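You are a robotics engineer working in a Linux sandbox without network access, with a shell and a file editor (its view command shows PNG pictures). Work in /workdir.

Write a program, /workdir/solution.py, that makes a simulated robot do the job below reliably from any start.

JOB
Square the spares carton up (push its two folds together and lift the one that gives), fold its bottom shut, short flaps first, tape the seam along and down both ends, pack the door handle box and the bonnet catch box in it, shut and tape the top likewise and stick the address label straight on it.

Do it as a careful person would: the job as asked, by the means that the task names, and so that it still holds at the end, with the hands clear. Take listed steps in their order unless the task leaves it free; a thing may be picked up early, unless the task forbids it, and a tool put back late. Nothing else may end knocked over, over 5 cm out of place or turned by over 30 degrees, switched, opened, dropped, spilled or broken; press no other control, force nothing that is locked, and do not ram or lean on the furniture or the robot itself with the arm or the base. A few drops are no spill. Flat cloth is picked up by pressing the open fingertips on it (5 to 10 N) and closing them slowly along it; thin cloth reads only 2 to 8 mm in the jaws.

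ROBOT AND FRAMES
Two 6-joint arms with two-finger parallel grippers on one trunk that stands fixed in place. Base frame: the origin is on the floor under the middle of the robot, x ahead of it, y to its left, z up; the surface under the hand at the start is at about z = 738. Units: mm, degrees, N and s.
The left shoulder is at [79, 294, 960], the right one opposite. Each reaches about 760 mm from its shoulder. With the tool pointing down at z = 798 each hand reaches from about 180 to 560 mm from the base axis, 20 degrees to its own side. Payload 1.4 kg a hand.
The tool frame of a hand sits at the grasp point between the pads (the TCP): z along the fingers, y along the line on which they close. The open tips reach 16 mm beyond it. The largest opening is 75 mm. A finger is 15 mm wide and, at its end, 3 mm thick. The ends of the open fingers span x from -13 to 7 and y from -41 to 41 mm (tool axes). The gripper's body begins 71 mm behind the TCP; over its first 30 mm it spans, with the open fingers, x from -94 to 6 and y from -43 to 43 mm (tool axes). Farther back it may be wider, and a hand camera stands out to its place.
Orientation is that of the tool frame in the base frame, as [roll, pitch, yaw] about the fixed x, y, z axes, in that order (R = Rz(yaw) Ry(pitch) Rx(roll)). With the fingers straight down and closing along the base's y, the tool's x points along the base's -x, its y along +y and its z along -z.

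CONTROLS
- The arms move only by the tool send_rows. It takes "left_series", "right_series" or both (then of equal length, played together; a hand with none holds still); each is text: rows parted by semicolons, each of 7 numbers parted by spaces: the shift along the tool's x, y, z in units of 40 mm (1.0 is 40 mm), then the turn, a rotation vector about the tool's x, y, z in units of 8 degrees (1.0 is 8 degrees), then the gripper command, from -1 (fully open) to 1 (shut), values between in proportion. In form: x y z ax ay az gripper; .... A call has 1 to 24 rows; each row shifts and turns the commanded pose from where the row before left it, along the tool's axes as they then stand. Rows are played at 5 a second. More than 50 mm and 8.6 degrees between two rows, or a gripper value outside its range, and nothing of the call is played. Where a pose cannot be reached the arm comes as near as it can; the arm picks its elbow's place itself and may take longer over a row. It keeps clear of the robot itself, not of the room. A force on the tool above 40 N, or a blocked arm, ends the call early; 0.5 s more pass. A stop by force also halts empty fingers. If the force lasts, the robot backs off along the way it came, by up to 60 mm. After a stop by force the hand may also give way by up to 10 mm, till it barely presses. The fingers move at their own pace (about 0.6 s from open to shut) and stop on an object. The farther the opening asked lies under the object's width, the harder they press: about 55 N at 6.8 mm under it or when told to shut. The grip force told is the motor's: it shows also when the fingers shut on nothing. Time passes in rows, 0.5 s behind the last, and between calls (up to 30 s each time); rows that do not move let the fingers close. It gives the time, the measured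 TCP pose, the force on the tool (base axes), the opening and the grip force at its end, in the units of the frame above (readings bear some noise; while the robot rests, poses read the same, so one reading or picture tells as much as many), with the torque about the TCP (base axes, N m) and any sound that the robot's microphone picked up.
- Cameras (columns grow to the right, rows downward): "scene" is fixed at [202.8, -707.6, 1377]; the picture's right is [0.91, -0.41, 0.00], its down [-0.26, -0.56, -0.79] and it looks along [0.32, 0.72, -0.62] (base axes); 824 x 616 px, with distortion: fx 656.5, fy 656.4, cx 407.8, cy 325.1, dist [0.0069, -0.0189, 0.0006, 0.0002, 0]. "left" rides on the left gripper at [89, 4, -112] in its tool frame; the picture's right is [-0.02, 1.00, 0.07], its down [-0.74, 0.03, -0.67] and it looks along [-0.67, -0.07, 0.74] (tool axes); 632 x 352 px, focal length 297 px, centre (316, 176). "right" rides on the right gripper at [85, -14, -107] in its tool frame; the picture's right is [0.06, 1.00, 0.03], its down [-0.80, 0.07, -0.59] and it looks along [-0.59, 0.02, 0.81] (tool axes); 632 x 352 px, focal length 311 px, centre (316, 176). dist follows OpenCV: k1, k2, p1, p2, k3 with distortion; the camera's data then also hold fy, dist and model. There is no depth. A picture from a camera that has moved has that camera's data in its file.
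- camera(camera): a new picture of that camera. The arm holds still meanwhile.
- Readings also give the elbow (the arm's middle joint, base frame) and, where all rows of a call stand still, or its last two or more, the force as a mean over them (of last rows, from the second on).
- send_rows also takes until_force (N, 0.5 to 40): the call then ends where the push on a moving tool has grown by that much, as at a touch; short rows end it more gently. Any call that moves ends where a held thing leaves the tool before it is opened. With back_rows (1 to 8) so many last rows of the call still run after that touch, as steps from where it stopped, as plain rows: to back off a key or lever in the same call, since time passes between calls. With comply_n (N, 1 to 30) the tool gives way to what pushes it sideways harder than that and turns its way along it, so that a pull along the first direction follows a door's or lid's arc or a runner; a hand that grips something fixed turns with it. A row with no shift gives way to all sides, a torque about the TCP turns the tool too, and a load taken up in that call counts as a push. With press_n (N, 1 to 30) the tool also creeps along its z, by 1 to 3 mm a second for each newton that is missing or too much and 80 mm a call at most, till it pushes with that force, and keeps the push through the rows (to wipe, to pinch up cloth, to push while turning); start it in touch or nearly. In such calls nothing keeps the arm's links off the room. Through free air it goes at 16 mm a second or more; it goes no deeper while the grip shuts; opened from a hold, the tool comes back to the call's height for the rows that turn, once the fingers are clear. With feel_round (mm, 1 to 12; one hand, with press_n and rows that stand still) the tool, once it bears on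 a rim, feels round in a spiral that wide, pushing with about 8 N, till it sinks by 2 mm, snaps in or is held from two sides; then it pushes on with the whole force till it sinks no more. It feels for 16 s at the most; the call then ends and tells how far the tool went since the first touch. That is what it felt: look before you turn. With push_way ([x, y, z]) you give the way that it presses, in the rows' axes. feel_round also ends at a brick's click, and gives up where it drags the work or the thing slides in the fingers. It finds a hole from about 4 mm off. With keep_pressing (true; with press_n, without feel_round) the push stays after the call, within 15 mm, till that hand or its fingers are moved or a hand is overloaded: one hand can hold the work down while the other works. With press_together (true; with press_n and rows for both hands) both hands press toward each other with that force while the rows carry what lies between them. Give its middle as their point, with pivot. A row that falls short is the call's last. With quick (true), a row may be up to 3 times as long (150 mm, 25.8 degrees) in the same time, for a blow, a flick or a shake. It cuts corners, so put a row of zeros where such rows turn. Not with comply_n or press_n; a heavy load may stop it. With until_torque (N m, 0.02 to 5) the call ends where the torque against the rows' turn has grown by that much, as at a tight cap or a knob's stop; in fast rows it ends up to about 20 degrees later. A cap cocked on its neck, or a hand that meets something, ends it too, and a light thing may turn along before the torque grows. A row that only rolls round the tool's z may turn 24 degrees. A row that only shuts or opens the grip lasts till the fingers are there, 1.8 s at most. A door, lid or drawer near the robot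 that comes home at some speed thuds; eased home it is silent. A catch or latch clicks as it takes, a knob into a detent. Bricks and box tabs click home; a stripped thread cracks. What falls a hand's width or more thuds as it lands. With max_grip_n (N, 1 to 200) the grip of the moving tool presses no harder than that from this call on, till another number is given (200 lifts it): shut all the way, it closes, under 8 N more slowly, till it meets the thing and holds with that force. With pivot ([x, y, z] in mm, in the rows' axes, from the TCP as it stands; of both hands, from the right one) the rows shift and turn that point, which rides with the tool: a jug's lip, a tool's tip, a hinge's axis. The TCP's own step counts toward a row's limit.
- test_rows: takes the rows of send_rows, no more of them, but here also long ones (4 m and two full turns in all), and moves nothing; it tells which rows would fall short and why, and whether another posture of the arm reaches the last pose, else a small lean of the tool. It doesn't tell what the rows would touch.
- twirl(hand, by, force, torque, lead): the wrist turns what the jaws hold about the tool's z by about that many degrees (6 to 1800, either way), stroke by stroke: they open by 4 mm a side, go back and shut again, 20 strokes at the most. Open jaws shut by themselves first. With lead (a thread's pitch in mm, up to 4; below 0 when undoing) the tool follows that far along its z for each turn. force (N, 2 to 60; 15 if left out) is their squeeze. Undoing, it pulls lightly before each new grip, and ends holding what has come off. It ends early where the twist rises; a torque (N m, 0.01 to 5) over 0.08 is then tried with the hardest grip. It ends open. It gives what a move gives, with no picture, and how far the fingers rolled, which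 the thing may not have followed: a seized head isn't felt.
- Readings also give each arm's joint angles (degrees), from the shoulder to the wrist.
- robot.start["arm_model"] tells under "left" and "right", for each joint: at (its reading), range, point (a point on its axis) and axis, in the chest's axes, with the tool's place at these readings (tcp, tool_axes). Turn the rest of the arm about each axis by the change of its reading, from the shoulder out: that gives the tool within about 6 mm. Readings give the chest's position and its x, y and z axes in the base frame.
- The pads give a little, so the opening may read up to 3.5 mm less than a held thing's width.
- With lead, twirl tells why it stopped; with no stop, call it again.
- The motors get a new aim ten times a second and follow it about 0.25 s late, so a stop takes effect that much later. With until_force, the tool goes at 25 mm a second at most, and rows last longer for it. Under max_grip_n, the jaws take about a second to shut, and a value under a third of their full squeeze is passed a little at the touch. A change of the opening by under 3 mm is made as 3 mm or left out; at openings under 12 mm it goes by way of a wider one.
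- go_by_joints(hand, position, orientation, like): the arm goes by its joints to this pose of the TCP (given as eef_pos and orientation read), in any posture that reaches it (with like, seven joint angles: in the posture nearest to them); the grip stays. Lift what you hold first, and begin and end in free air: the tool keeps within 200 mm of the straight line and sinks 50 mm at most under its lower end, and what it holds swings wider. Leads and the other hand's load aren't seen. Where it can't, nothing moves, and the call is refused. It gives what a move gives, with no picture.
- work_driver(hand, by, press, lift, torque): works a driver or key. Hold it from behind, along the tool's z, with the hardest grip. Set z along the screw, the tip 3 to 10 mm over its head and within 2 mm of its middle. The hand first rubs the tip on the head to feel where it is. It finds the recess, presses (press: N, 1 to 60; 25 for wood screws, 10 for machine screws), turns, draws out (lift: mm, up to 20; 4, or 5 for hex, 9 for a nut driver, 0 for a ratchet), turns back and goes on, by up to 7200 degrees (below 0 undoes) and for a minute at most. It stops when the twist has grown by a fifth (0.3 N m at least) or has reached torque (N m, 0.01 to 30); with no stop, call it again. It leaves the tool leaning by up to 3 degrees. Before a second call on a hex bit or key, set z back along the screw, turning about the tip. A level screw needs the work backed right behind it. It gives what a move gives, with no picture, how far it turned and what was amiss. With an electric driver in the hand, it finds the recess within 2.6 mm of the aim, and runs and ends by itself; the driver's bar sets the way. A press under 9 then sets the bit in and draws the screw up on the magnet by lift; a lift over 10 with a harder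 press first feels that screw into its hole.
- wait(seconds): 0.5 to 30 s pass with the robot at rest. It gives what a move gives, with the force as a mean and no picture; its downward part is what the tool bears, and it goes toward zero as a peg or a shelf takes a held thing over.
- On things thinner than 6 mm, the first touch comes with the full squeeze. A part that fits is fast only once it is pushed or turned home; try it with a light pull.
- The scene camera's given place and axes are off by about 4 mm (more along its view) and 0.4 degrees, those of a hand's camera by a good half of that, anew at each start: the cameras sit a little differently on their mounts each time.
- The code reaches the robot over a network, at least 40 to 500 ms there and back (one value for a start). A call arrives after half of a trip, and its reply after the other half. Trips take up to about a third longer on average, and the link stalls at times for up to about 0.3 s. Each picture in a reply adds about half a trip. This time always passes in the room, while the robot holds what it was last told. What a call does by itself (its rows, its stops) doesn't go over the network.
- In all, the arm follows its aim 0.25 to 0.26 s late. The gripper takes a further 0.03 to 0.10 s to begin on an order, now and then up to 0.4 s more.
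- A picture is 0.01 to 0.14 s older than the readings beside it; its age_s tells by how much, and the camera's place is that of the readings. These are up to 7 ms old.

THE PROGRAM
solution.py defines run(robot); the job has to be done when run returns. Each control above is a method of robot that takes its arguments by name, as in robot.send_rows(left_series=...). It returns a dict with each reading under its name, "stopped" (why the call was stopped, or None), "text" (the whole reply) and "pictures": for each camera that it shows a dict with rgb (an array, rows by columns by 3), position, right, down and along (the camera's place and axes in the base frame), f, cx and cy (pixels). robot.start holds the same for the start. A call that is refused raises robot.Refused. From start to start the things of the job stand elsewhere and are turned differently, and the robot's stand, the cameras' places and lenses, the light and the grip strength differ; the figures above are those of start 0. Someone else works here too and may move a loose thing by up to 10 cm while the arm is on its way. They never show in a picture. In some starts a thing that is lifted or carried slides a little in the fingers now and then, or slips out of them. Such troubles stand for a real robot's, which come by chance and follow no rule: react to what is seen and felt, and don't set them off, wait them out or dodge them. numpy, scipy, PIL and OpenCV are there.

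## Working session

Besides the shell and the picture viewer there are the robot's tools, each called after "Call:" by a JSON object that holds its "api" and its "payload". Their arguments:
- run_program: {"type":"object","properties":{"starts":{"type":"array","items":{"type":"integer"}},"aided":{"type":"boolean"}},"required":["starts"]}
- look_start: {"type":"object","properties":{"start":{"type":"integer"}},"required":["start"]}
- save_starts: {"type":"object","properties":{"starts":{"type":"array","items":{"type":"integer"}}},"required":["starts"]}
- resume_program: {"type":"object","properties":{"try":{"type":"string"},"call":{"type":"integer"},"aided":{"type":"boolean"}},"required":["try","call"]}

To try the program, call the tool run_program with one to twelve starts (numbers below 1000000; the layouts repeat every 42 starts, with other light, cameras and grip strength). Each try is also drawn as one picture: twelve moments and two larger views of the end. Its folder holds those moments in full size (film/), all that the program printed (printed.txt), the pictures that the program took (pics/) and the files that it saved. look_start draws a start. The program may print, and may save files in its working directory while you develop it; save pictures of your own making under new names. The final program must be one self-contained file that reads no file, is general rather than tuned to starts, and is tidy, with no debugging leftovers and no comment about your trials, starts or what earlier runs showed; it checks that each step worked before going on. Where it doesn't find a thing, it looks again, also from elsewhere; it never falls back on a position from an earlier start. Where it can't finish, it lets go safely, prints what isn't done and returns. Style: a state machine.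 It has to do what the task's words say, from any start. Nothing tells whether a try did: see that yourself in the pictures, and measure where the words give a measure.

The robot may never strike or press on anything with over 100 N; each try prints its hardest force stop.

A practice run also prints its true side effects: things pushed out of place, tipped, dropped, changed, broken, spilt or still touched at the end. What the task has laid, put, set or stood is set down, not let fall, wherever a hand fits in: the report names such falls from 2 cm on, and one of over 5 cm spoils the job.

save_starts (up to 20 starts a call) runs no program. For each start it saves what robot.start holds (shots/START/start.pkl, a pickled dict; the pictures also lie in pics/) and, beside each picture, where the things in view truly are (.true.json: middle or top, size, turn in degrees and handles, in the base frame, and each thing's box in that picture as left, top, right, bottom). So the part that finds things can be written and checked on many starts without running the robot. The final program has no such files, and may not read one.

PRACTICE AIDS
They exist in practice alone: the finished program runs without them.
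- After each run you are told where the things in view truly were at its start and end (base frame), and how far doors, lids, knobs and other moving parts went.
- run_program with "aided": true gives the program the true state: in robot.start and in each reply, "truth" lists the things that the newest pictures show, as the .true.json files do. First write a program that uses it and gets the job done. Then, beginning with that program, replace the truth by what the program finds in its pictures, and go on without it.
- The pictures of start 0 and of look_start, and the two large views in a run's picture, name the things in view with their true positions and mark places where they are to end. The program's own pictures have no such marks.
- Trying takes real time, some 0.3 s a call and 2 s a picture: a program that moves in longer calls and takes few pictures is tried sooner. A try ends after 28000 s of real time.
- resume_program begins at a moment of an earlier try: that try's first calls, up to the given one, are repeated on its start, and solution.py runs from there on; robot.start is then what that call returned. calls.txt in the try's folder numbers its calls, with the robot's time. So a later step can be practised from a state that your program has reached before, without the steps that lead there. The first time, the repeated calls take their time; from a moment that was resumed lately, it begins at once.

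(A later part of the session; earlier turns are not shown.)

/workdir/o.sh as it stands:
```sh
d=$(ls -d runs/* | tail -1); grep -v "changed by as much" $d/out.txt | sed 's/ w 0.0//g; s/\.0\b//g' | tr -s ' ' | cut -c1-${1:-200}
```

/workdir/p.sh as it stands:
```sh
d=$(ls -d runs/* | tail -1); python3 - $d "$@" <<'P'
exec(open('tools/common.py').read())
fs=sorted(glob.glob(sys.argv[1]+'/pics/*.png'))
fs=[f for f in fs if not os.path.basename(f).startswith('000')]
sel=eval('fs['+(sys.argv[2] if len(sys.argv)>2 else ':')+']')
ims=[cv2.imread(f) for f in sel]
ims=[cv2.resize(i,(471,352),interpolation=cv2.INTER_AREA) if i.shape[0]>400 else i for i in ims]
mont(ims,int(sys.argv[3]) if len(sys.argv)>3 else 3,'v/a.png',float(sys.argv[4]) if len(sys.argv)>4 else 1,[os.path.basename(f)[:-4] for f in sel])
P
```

```bash
cd /workdir && sh o.sh 150 | sed 's/.bf=90 *//g' | awk 'NR<16 || !/ l \[/'; sh p.sh 1: 4 .65
```

```text
# 22 31
2.6
held t 593.7 C [435, -9, 791] -43 90 ltf=97 lw=88 rtf=77
20 t 595.9 C [434, -9, 791] -43 90 ftf=19 ltf=97 lw=88 rtf=77
 t 595.9 l [376 28 887] e [ 0 2 -2] F [1 1 4] r [359 -85 833] e [-6 -1 -3] F [-1 0 0]
40 t 597.5 C [433, -20, 801] -45 94 ftf=27 ltf=97 lw=87 rtf=78
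 t 597.5 l [368 11 893] e [ 3 -3 12] F [-4 9 15] r [354 -91 834] e [-11 -8 -3] F [-1 -2 7]
55 t 598.9 C [433, -13, 791] -42 90 ftf=54 ltf=98 lw=87 rtf=86
 t 598.9 l [359 7 870] e [ 1 -1 -2] F [0 0 4] r [357 -89 832] e [-8 -6 -4] F [1 0 0]
66 t 600.1 C [433, -14, 792] -42 90 btf=-11 ftf=64 ltf=98 lw=87 rtf=87
 t 600.1 l [356 3 863] e [ 1 -1 -1] F [-3 3 7] r [358 -89 832] e [-8 -5 -4] F [ 0 -2 2]
wait t 610.7 C [433, -14, 792] -42 90 btf=-11 ftf=64 ltf=98 lw=87 rtf=87
out t 616.1 C [433, -14, 791] -42 90 ftf=36 ltf=88 lw=87 rtf=82
# stance left (np.float64(30.8371690318653), -1, -30)
# stance right (np.float64(28.65317140903835), 1, -25)
-7 t 630.3 C [433, -14, 791] -42 90 ftf=36 ltf=88 lw=87 rtf=82
9 t 631.7 C [433, -11, 791] -41 90 ftf=42 ltf=88 lw=87 rtf=84
22 t 632.9 C [433, -11, 791] -41 90 ftf=51 ltf=89 lw=87 rtf=85
35 t 634.1 C [433, -11, 791] -41 90 ftf=61 ltf=89 lw=87 rtf=86
46 t 635.3 C [433, -11, 791] -41 90 ftf=72 ltf=89 lw=87 rtf=88
53 t 636.6 C [433, -11, 791] -41 90 ftf=87 ltf=90 lw=87 rtf=89
57 t 637.9 C [433, -11, 791] -41 90 ftf=90 ltf=90 lw=87 rtf=90
rel t 651.8 C [433, -12, 791] -41 90 ftf=53 ltf=89 lw=87 rtf=85
-7 t 654.5 C [433, -12, 791] -41 90 ftf=53 ltf=89 lw=87 rtf=85
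9 t 655.9 C [429, -13, 791] -39 90 btf=12 ftf=52 ltf=89 lw=88 rtf=86
22 t 657.1 C [429, -13, 791] -39 90 btf=22 ftf=52 ltf=88 lw=88 rtf=86
35 t 658.4 C [429, -13, 791] -39 90 btf=38 ftf=52 ltf=88 lw=89 rtf=87
46 t 659.6 C [429, -13, 791] -39 90 btf=54 ftf=52 ltf=88 lw=89 rtf=88
53 t 660.8 C [429, -13, 791] -39 90 btf=69 ftf=52 ltf=88 lw=89 rtf=89
57 t 662 C [429, -13, 791] -39 90 btf=90 ftf=52 ltf=90 lw=89 rtf=90
rel t 675.8 C [429, -13, 791] -39 90 btf=53 ftf=52 ltf=88 lw=89 rtf=88
```

View /workdir/v/a.png

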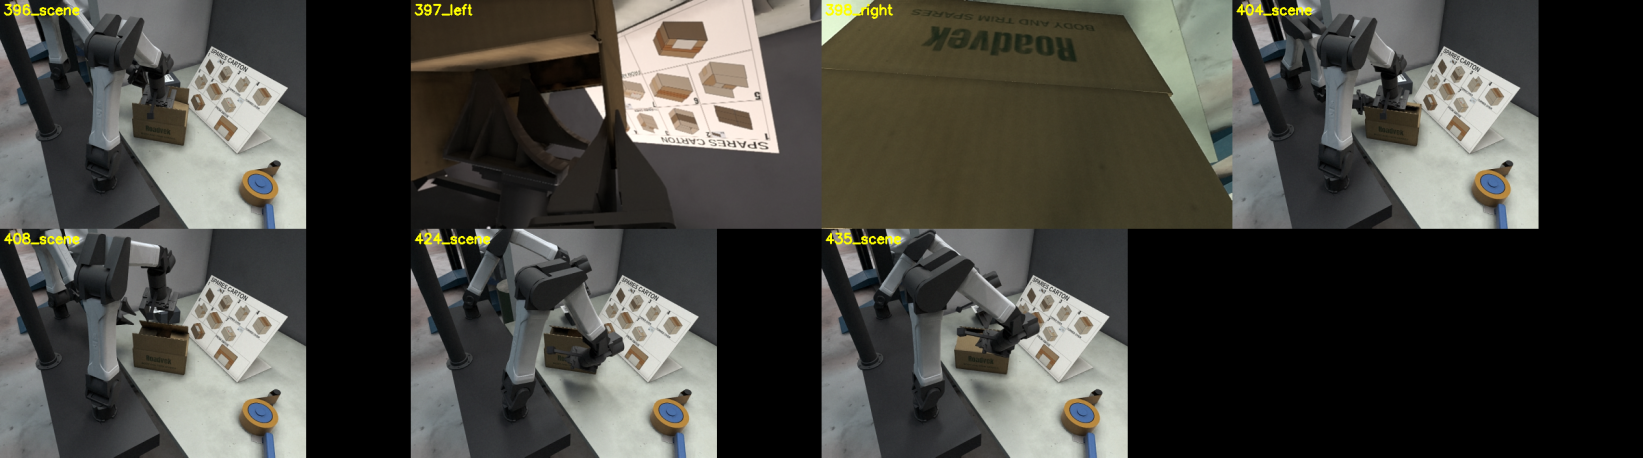

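```bash
cd /workdir && ls
```

```text
b.sh
exp
o.sh
p.sh
pics
runs
shots
solution.py
src
start0
tools
v
z.sh
```

```bash
cd /workdir && cat src/kin.py && cat src/dev1.py
```

```text
import math

import cv2
import numpy as np
from scipy.optimize import least_squares
from scipy.spatial.transform import Rotation

HANDS = ("left", "right")
X, Y, Z = np.eye(3)


# ---------------------------------------------------------------- geometry

def vec(*values):
    return np.array(values, float)


def unit(v):
    return np.asarray(v, float) / np.linalg.norm(v)


def rot(axis, degrees):
    """Rotation matrix about an axis."""
    x, y, z = unit(axis)
    k = np.array([[0, -z, y], [z, 0, -x], [-y, x, 0]])
    a = np.radians(degrees)[..., None, None]
    return np.eye(3) + np.sin(a) * k + (1 - np.cos(a)) * (k @ k)


def from_rotvec(degrees):
    angle = np.linalg.norm(degrees)
    return rot(degrees, angle) if angle > 1e-9 else np.eye(3)


def to_rotvec(R):
    return Rotation.from_matrix(R).as_rotvec(degrees=True)


def pose(p=(0, 0, 0), R=np.eye(3)):
    T = np.zeros(np.broadcast_shapes(np.shape(p)[:-1], R.shape[:-2]) + (4, 4))
    T[..., :3, :3], T[..., :3, 3], T[..., 3, 3] = R, p, 1
    return T


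def inv(T):
    return pose(-T[:3, :3].T @ T[:3, 3], T[:3, :3].T)


def apply(T, points):
    shift = T[..., None, :3, 3] if T.ndim > 2 and np.ndim(points) > 1 else T[..., :3, 3]
    return np.asarray(points, float) @ np.swapaxes(T[..., :3, :3], -1, -2) + shift


def axes(z, x):
    """The orientation with this z axis whose x axis is nearest to x."""
    z = unit(z)
    x = unit(np.asarray(x, float) - z * np.dot(x, z))
    return np.column_stack([x, np.cross(z, x), z])


def shifted(T, shift):
    return pose(T[:3, 3] + shift, T[:3, :3])


def blend(A, B, t):
    turn = to_rotvec(A[:3, :3].T @ B[:3, :3])
    return pose(A[:3, 3] + t * (B[:3, 3] - A[:3, 3]), A[:3, :3] @ from_rotvec(t * turn))


def apart(A, B):
    """Distance (mm) and angle (degrees) between two poses."""
    return (np.linalg.norm(A[:3, 3] - B[:3, 3]),
            np.linalg.norm(to_rotvec(A[:3, :3].T @ B[:3, :3])))


def wrap(degrees, period=360):
    return (degrees + period / 2) % period - period / 2


def heading(v):
    return math.degrees(math.atan2(v[1], v[0]))


# ---------------------------------------------------------------- arm kinematics
# Joints, alike for both arms: base yaw, shoulder, elbow, wrist pitch, wrist yaw, roll.

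BASE = {"left": vec(60, 300, 960), "right": vec(60, -300, 960)}
JOINT_AXES = (Z, Y, Y, Y, X, -Z)
JOINT_ZERO = vec(0, 0, 90, 90, 0, 0)
LINKS = (vec(20, 0, 0), vec(0, 0, 264), vec(245, 0, 60), vec(0, 0, -74), vec(0, 0, 0),
         vec(-44, 0, -166.3))
TOOL_DOWN = np.diag([-1.0, 1.0, -1.0])
JOINT_LOW = vec(-145, -88, 2, -88, -88, -118)
JOINT_HIGH = vec(145, 118, 175, 88, 88, 118)


def link_frames(hand, q):
    """The frame of each link at its joint, and last the tool's, for one posture or many."""
    q = np.asarray(q, float) - JOINT_ZERO
    p, R, frames = BASE[hand], np.eye(3), []
    for i, (axis, link) in enumerate(zip(JOINT_AXES, LINKS)):
        R = R @ rot(axis, q[..., i])
        frames.append(pose(p, R))
        p = p + R @ link
    return frames + [pose(p, R @ TOOL_DOWN)]


def joints_for(hand, T):
    """Elbow-up joint angles of tool poses, and their least distance from a limit."""
    R = T[..., :3, :3] @ TOOL_DOWN
    x, y, z = np.moveaxis(T[..., :3, 3] - R @ LINKS[5] - BASE[hand], -1, 0)
    base = np.arctan2(y, x)
    R = rot(Z, -np.degrees(base)) @ R
    side = np.arcsin(np.clip(-R[..., 1, 2], -1, 1))
    pitch = np.arctan2(R[..., 0, 2], R[..., 2, 2])
    roll = -np.arctan2(R[..., 1, 0], R[..., 1, 1])
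    out, up = np.hypot(x, y) - 20 + 74 * np.sin(pitch), z + 74 * np.cos(pitch)
    fore, span = math.hypot(245, 60), np.hypot(out, up)
    bend = np.arccos(np.clip((span ** 2 - 264 ** 2 - fore ** 2) / (2 * 264 * fore), -1, 1))
    shoulder = np.arctan2(out, up) - np.arctan2(fore * np.sin(bend), 264 + fore * np.cos(bend))
    elbow = bend + math.atan2(60, 245)
    q = wrap(np.degrees(np.stack([base, shoulder, elbow, pitch + np.pi - shoulder - elbow,
                                  side, roll], -1)))
    margin = np.minimum(q - JOINT_LOW, JOINT_HIGH - q).min(-1)
    return q, np.minimum(margin, 264 + fore - 3 - span)


STIFFNESS = vec(80, 80, 80, 10, 10, 10)     # N m per radian


def jacobian(hand, q, point):
    """Motion of a point of the tool (m per radian) and its turn, for each joint."""
    frames = link_frames(hand, q)
    turn = np.array([F[:3, :3] @ a for F, a in zip(frames, JOINT_AXES)])
    arm = np.array([point - F[:3, 3] for F in frames[:6]]) / 1000
    return np.hstack([np.cross(turn, arm), turn])


# ---------------------------------------------------------------- clearance
# An arm is a set of balls (x, y, z, radius) on its links; the room is a set of blocks.

LINK_BALLS = {
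    1: [(0, 0, 100, 40), (0, 0, 180, 40)],
    2: [(0, 0, 0, 50), (60, 0, 55, 40), (120, 0, 60, 32), (180, 0, 60, 32)],
    3: [(0, 0, 0, 44), (50, 0, -30, 30), (72, 0, -74, 40)],
    6: [(-44, 0, -166, 42), (-44, 0, -130, 38), (-68, 20, -90, 27), (-68, -20, -90, 27),
        (-20, 20, -90, 27), (-20, -20, -90, 27), (20, 0, -115, 14), (55, 0, -115, 14),
        (92, 0, -118, 24)]}
FINGER_BALLS = np.array([(-82, 2, -54, 13), (-52, 2, -48, 14), (-8, 2, -48, 15), (-28, 2, -30, 13),
                         (-6, 2, -12, 11), (-3, 1, 10, 5)])


def arm_balls(hand, q, opening, held=()):
    """The balls of an arm; the fingertips come last, after those of what it holds."""
    frames = link_frames(hand, q)
    fingers = np.repeat(FINGER_BALLS + vec(0, opening / 2, 0, 0), 2, 0)
    fingers[::2, 1] *= -1
    groups = list(LINK_BALLS.items()) + [(6, np.vstack([np.reshape(held, (-1, 4)), fingers]))]
    centres = np.concatenate([apply(frames[i], np.array(b)[:, :3]) for i, b in groups], -2)
    return centres, np.concatenate([np.array(b)[:, 3] for _, b in groups])


def block(frame, low, high):
    """A block that spans from low to high in a frame."""
    low, high = vec(*low), vec(*high)
    return frame @ pose((low + high) / 2), np.abs(high - low) / 2


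def gaps_to_blocks(balls, blocks):
    centres, radii = balls
    gap = np.full(centres.shape[:-1], 999.0)
    for frame, half in blocks:
        beyond = np.abs((centres - frame[:3, 3]) @ frame[:3, :3]) - half
        gap = np.minimum(gap, np.linalg.norm(np.maximum(beyond, 0), axis=-1)
                         + np.minimum(beyond.max(-1), 0))
    return gap - radii


def gap_between(a, b):
    distance = np.linalg.norm(a[0][..., :, None, :] - b[0][..., None, :, :], axis=-1)
    return (distance - a[1][:, None] - b[1]).min((-1, -2))

import pickle, builtins
np.set_printoptions(precision=1, suppress=True, linewidth=170)
_LOG=open('out.txt','w')
def print(*a): builtins.print(*a,file=_LOG,flush=True)
TIP=vec(-3,0,16)
def tip(p,R): return pose(p-R@TIP,R)
NOF=np.zeros(3)
OFF={'left':vec(.57,.32,.2,2.35,1.1,-4.4),'right':vec(1.45,.4,0,-.05,-1.93,-2.8)}
SHIFT=vec(10.5,1.7,0)
def true(h,T): return shifted(link_frames(h,joints_for(h,T)[0]+OFF[h])[-1],SHIFT)
class Rig:
    def __init__(s, robot, sync=False):
        s.robot = robot; s.r = robot.start
        s.cmd = {h: s.read(h) for h in HANDS}
        s.aim = {h: s.at(h) for h in HANDS}; s.force={h:NOF for h in HANDS}; s.point={h:TIP for h in HANDS}; s.load={h:None for h in HANDS}
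        s.grip = {h: (s.r[h+'_width'] if s.r[h+'_grasp_force']<5 else 0) for h in HANDS}
        s.calls=[]; s.extra=set()
    def restore(s, st):
        for k in ('cmd','aim','force','point'): setattr(s,k,{h:np.array(v) for h,v in st[k].items()})
        s.grip=st['grip']; s.load=st['load']
        if 'cal' not in st: s.aim={h:true(h,s.aim[h]) for h in HANDS}
        elif st['cal']==1: s.aim={h:shifted(s.aim[h],SHIFT) for h in HANDS}
    def dump(s):
        d={k:{h:np.round(v,6).tolist() for h,v in getattr(s,k).items()} for k in ('cmd','aim','force','point')}
        d['cal']=2; d['grip']=dict(s.grip); d['load']=dict(s.load); return d
    def at(s,h): return true(h,s.read(h))
    def read(s, h):
        return pose(s.r[h+'_eef_pos'], Rotation.from_euler('xyz', s.r[h+'_orientation'], degrees=True).as_matrix())
    def command(s,h,T,F):
        T=shifted(T,-SHIFT)
        q,m=joints_for(h,T); assert m>-0.5,(h,T[:3,3],q,m)
        tq=jacobian(h,q,apply(T,s.point[h]))[:,:3]@F
        if s.load[h]: tq=tq+jacobian(h,q,apply(T,s.load[h][1]))[:,2]*s.load[h][0]
        q=np.clip(q-OFF[h]+np.degrees(tq/STIFFNESS),JOINT_LOW+0.3,JOINT_HIGH-0.3); q[2]=max(q[2],22)
        return q
    def path(s, step=25, turn=6, **kw):
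        ways={h:[(s.aim[h],s.force[h])]+[w if isinstance(w,tuple) else (w,NOF) for w in kw.pop(h)] for h in HANDS if h in kw}
        N=max(len(w) for w in ways.values())
        rows={h:[] for h in ways}; last=dict(s.cmd)
        for i in range(N-1):
            seg={h:(w[min(i,len(w)-1)],w[min(i+1,len(w)-1)]) for h,w in ways.items()}
            n=max(1,max(int(np.ceil(max(apart(a[0],b[0])[0]/step,apart(a[0],b[0])[1]/turn,np.linalg.norm(a[1]-b[1])/2))) for a,b in seg.values()))
            while True:
                out={h:[] for h in ways}
                for h,(a,b) in seg.items():
                    P=pose(s.point[h])
                    for k in range(1,n+1):
                        T=blend(a[0]@P,b[0]@P,k/n)@inv(P); F=a[1]+(b[1]-a[1])*k/n
                        out[h].append((link_frames(h,s.command(h,T,F))[-1],T,F))
                if all(apart(a,b[0])[0]<48 and apart(a,b[0])[1]<8.4 for h in ways for a,b in zip([last[h]]+[o[0] for o in out[h]],out[h])): break
                n+=1+n//3; assert n<300
            for h in ways: rows[h]+=out[h]; last[h]=out[h][-1][0]
        return s.play(rows,**kw)
    def go(s,**kw):
        return s.path(**{k:([v] if k in HANDS else v) for k,v in kw.items()})
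    def swing(s,**goals):
        n=1
        Q={h:(joints_for(h,s.aim[h])[0],joints_for(h,T)[0]) for h,T in goals.items()}
        for h,T in goals.items(): assert joints_for(h,T)[1]>0,(h,joints_for(h,T))
        while True:
            P={h:[link_frames(h,a+(b-a)*k/n)[-1] for k in range(n+1)] for h,(a,b) in Q.items()}
            if all(apart(a,b)[0]<30 and apart(a,b)[1]<7 for p in P.values() for a,b in zip(p,p[1:])): break
            n+=1
        return s.path(step=40,turn=8,**{h:p[1:] for h,p in P.items()})
    def play(s, rows, **kw):
        n = max(len(p) for p in rows.values())
        for i in range(0, n, 24):
            args = {}
            for h, p in rows.items():
                text = []
                for T,A,F in p[i:i+24]:
                    D = inv(s.cmd[h]) @ T
                    v = list(D[:3,3]/40) + list(to_rotvec(D[:3,:3])/8) + [float(np.clip(1-2*s.grip[h]/75,-1,1))]
                    text.append(' '.join('%.5f' % x for x in v))
                    s.cmd[h],s.aim[h],s.force[h] = T,A,F
                args[h+'_series'] = ';'.join(text)
            s.r = s.robot.send_rows(**args, **kw)
            stop=s.r['stopped']
            for l in s.r['text'].split('\n'):
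                if not l.startswith(('left_','right_','chest','clock','left j','right j','stopped','stops so','hardest')): print('  !',l)
            if stop:
                print('STOP', stop[:120])
                for h in rows: s.cmd[h]=s.read(h); s.aim[h]=s.at(h); s.force[h]=NOF
            s.calls.append((s.dump(), {k:v for k,v in s.r.items() if k!='pictures'}))
            if stop: return False
        return True
    def jaws(s,**w):
        s.grip.update(w); return s.go(**{h:(s.aim[h],s.force[h]) for h in w})
    def show(s, tag, hands=HANDS):
        print(tag,'t',s.r['clock'],*[x for h in hands for x in (h[0], apply(s.at(h),s.point[h]).round().astype(int), 'e', (apply(s.at(h),s.point[h])-apply(s.aim[h],s.point[h])).round().astype(int), 'F', np.round(s.r[h+'_force']).astype(int))])
    def pic(s, *cams):
        for cam in cams: r = s.robot.camera(camera=cam)
        return r
    def truth(s, cam=None):
        r = s.pic(cam) if cam else s.r
        s.T = {t['name'].replace('spares carton ','').replace('spares ',''): t for t in r['truth']}
        return s.T
    def state(s, tag, cam=None):
        T = s.truth(cam)
        c = T.get('carton', {})
        print(tag, 't',s.r['clock'], 'C', c.get('centre'), c.get('yaw'), c.get('tilt'), ' '.join('%s=%.0f' % (''.join(w[0] for w in n.split()), t['now']) for n, t in sorted(T.items()) if abs(t.get('now',0))>1.5 and (n not in ('back wall','right wall') or 'left wall' not in T)))
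    def end(s):
        s.r=s.robot.wait(seconds=0.5)
        s.calls.append((s.dump(), {k:v for k,v in s.r.items() if k!='pictures'}))
        pickle.dump(s.calls, open('calls.pkl','wb'))
def cframe(g):
    """Centre of the tube, axes u (length), w (to top), n; and wall angle."""
    T=g.T
    if type(g.robot).__name__=='Mock' and hasattr(g,'assume'): return g.assume,90
    wall=[n for n in ('left wall','right wall','back wall') if n in T][0]
    w=-unit(T[wall]['axis']); th=T[wall]['now'] if wall!='back wall' else 180-T[wall]['now']
    u=sum(sg*unit(T[n]['axis']) for n,sg in (('back bottom flap',1),('back top flap',-1),('front bottom flap',-1),('front top flap',1)) if n in T)
    R=axes(np.cross(u,w),u); d=R@vec(np.cos(np.radians(th)),0,np.sin(np.radians(th)))*75; a=R[:,0]*105
    c=np.mean([vec(*T[n]['pivot'])-o for n,o in (('left wall',-a+d),('right wall',a-d),('back wall',a+d)) if n in T],0)
    return pose(c,R),th
def cs(a): return np.cos(np.radians(a))
def sn(a): return np.sin(np.radians(a))
def run(robot):
    g=Rig(robot)
    if RESTORE: g.restore(RESTORE)
    try: main(g)
    finally: g.end()
ORIENT=Rotation.random(12000,random_state=1).as_matrix()
def room(g):
    return [block(np.eye(4),(-500,-1500,0),(1500,1500,738)),block(np.eye(4),(-200,-520,600),(180,520,866)),
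            block(pose((675,-136,738),rot(Z,-93)),(-210,-40,0),(210,97,265)),block(pose((675,-136,738),rot(Z,-93)),(-210,-97,0),(210,97,80))]
def tube(F,lo=-127,hi=127): return block(F,(-108.4,lo,-78.4),(108.4,hi,78.4))
def search(h,ways,w=0,ok=None,other=None,skip=4,held=(),extra=None,O=None):
    """ways: [(tip position, world rotation applied to the orientation, blocks)]"""
    O=ORIENT if O is None else O
    if ok is not None: O=O[ok(O)]
    def score(O):
        M=[];C=[]
        for p,Rw,B in ways:
            q,m=joints_for(h,tip(p,Rw@O)); b=arm_balls(h,q,w,held)
            c=gaps_to_blocks(b,B)[:,:-skip]; c[:,-(8-skip):]*=1.6; c=c.min(-1)
            if other is not None: c=np.minimum(c,gap_between(b,other)-15)
            M.append(m); C.append(c)
        m,c=np.min(M,0),np.min(C,0)
        return np.minimum(m,c)+0.1*np.minimum(m,30)+0.1*np.minimum(c,30)+(extra(O) if extra else 0),m,c
    for sp in (8,3,0):
        s,m,c=score(O); i=s.argmax(); best=O[i]; res=(m[i],c[i])
        O=Rotation.from_rotvec(np.random.RandomState(0).randn(200,3)*sp*(np.arange(200)>0)[:,None],degrees=True).as_matrix()@best
        if ok is not None: O=O[ok(O)]
    print('search',h,'margin %.0f clear %.0f'%res,'z',best[:,2],'x',best[:,0])
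    return best
def balls(g,h): return arm_balls(h,joints_for(h,g.aim[h])[0],g.grip[h])
def travel(g,h,T,B,held=(),need=8):
    o=balls(g,HANDS[h=='left']); a=joints_for(h,g.aim[h])[0]; b,m=joints_for(h,T); assert m>0,(h,b,m)
    t=np.linspace(0,1,16)[:,None]
    def clear(q):
        x=arm_balls(h,q,g.grip[h],held); return np.minimum(gaps_to_blocks(x,B).min(-1),gap_between(x,o)-15)
    need=min(need,clear(a)-1,clear(b)-1)
    if clear(a+(b-a)*np.linspace(0,1,40)[:,None]).min()<need:
        rs=np.random.RandomState(0); V=np.clip(a+(b-a)*rs.rand(400,1)+rs.randn(400,6)*rs.uniform(5,40,(400,1)),JOINT_LOW+vec(5,5,35,5,5,5),JOINT_HIGH-5)
        V=V[np.abs(joints_for(h,link_frames(h,V)[-1])[0]-V).max(-1)<1]
        V=V[np.argsort(np.linalg.norm(V-a,axis=1)+np.linalg.norm(V-b,axis=1))]
        for v in V:
            if clear(np.vstack([a+(v-a)*t,v+(b-v)*t])).min()>=need: break
        else: raise RuntimeError('no way')
        g.swing(**{h:link_frames(h,v)[-1]})
    g.swing(**{h:T})
import itertools
def choose(h,make,grids,blocks,opening=0,cost=lambda *k:0,other=None,held=(),skip=4):
    K=list(itertools.product(*grids)); T=np.array([[w[0] if isinstance(w,tuple) else w for w in make(*k)] for k in K])
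    q,m=joints_for(h,T); b=arm_balls(h,q,opening,held); c=gaps_to_blocks(b,blocks)[...,:-skip].min(-1)
    if other is not None: c=np.minimum(c,gap_between(b,other)-15)
    m,c=m.min(-1),c.min(-1); s=np.minimum(m,12)*4+np.minimum(c,10)*4-np.array([cost(*k) for k in K]); i=s.argmax()
    print('# choose',h,K[i],'margin %.0f clear %.0f'%(m[i],c[i])); return K[i]
```

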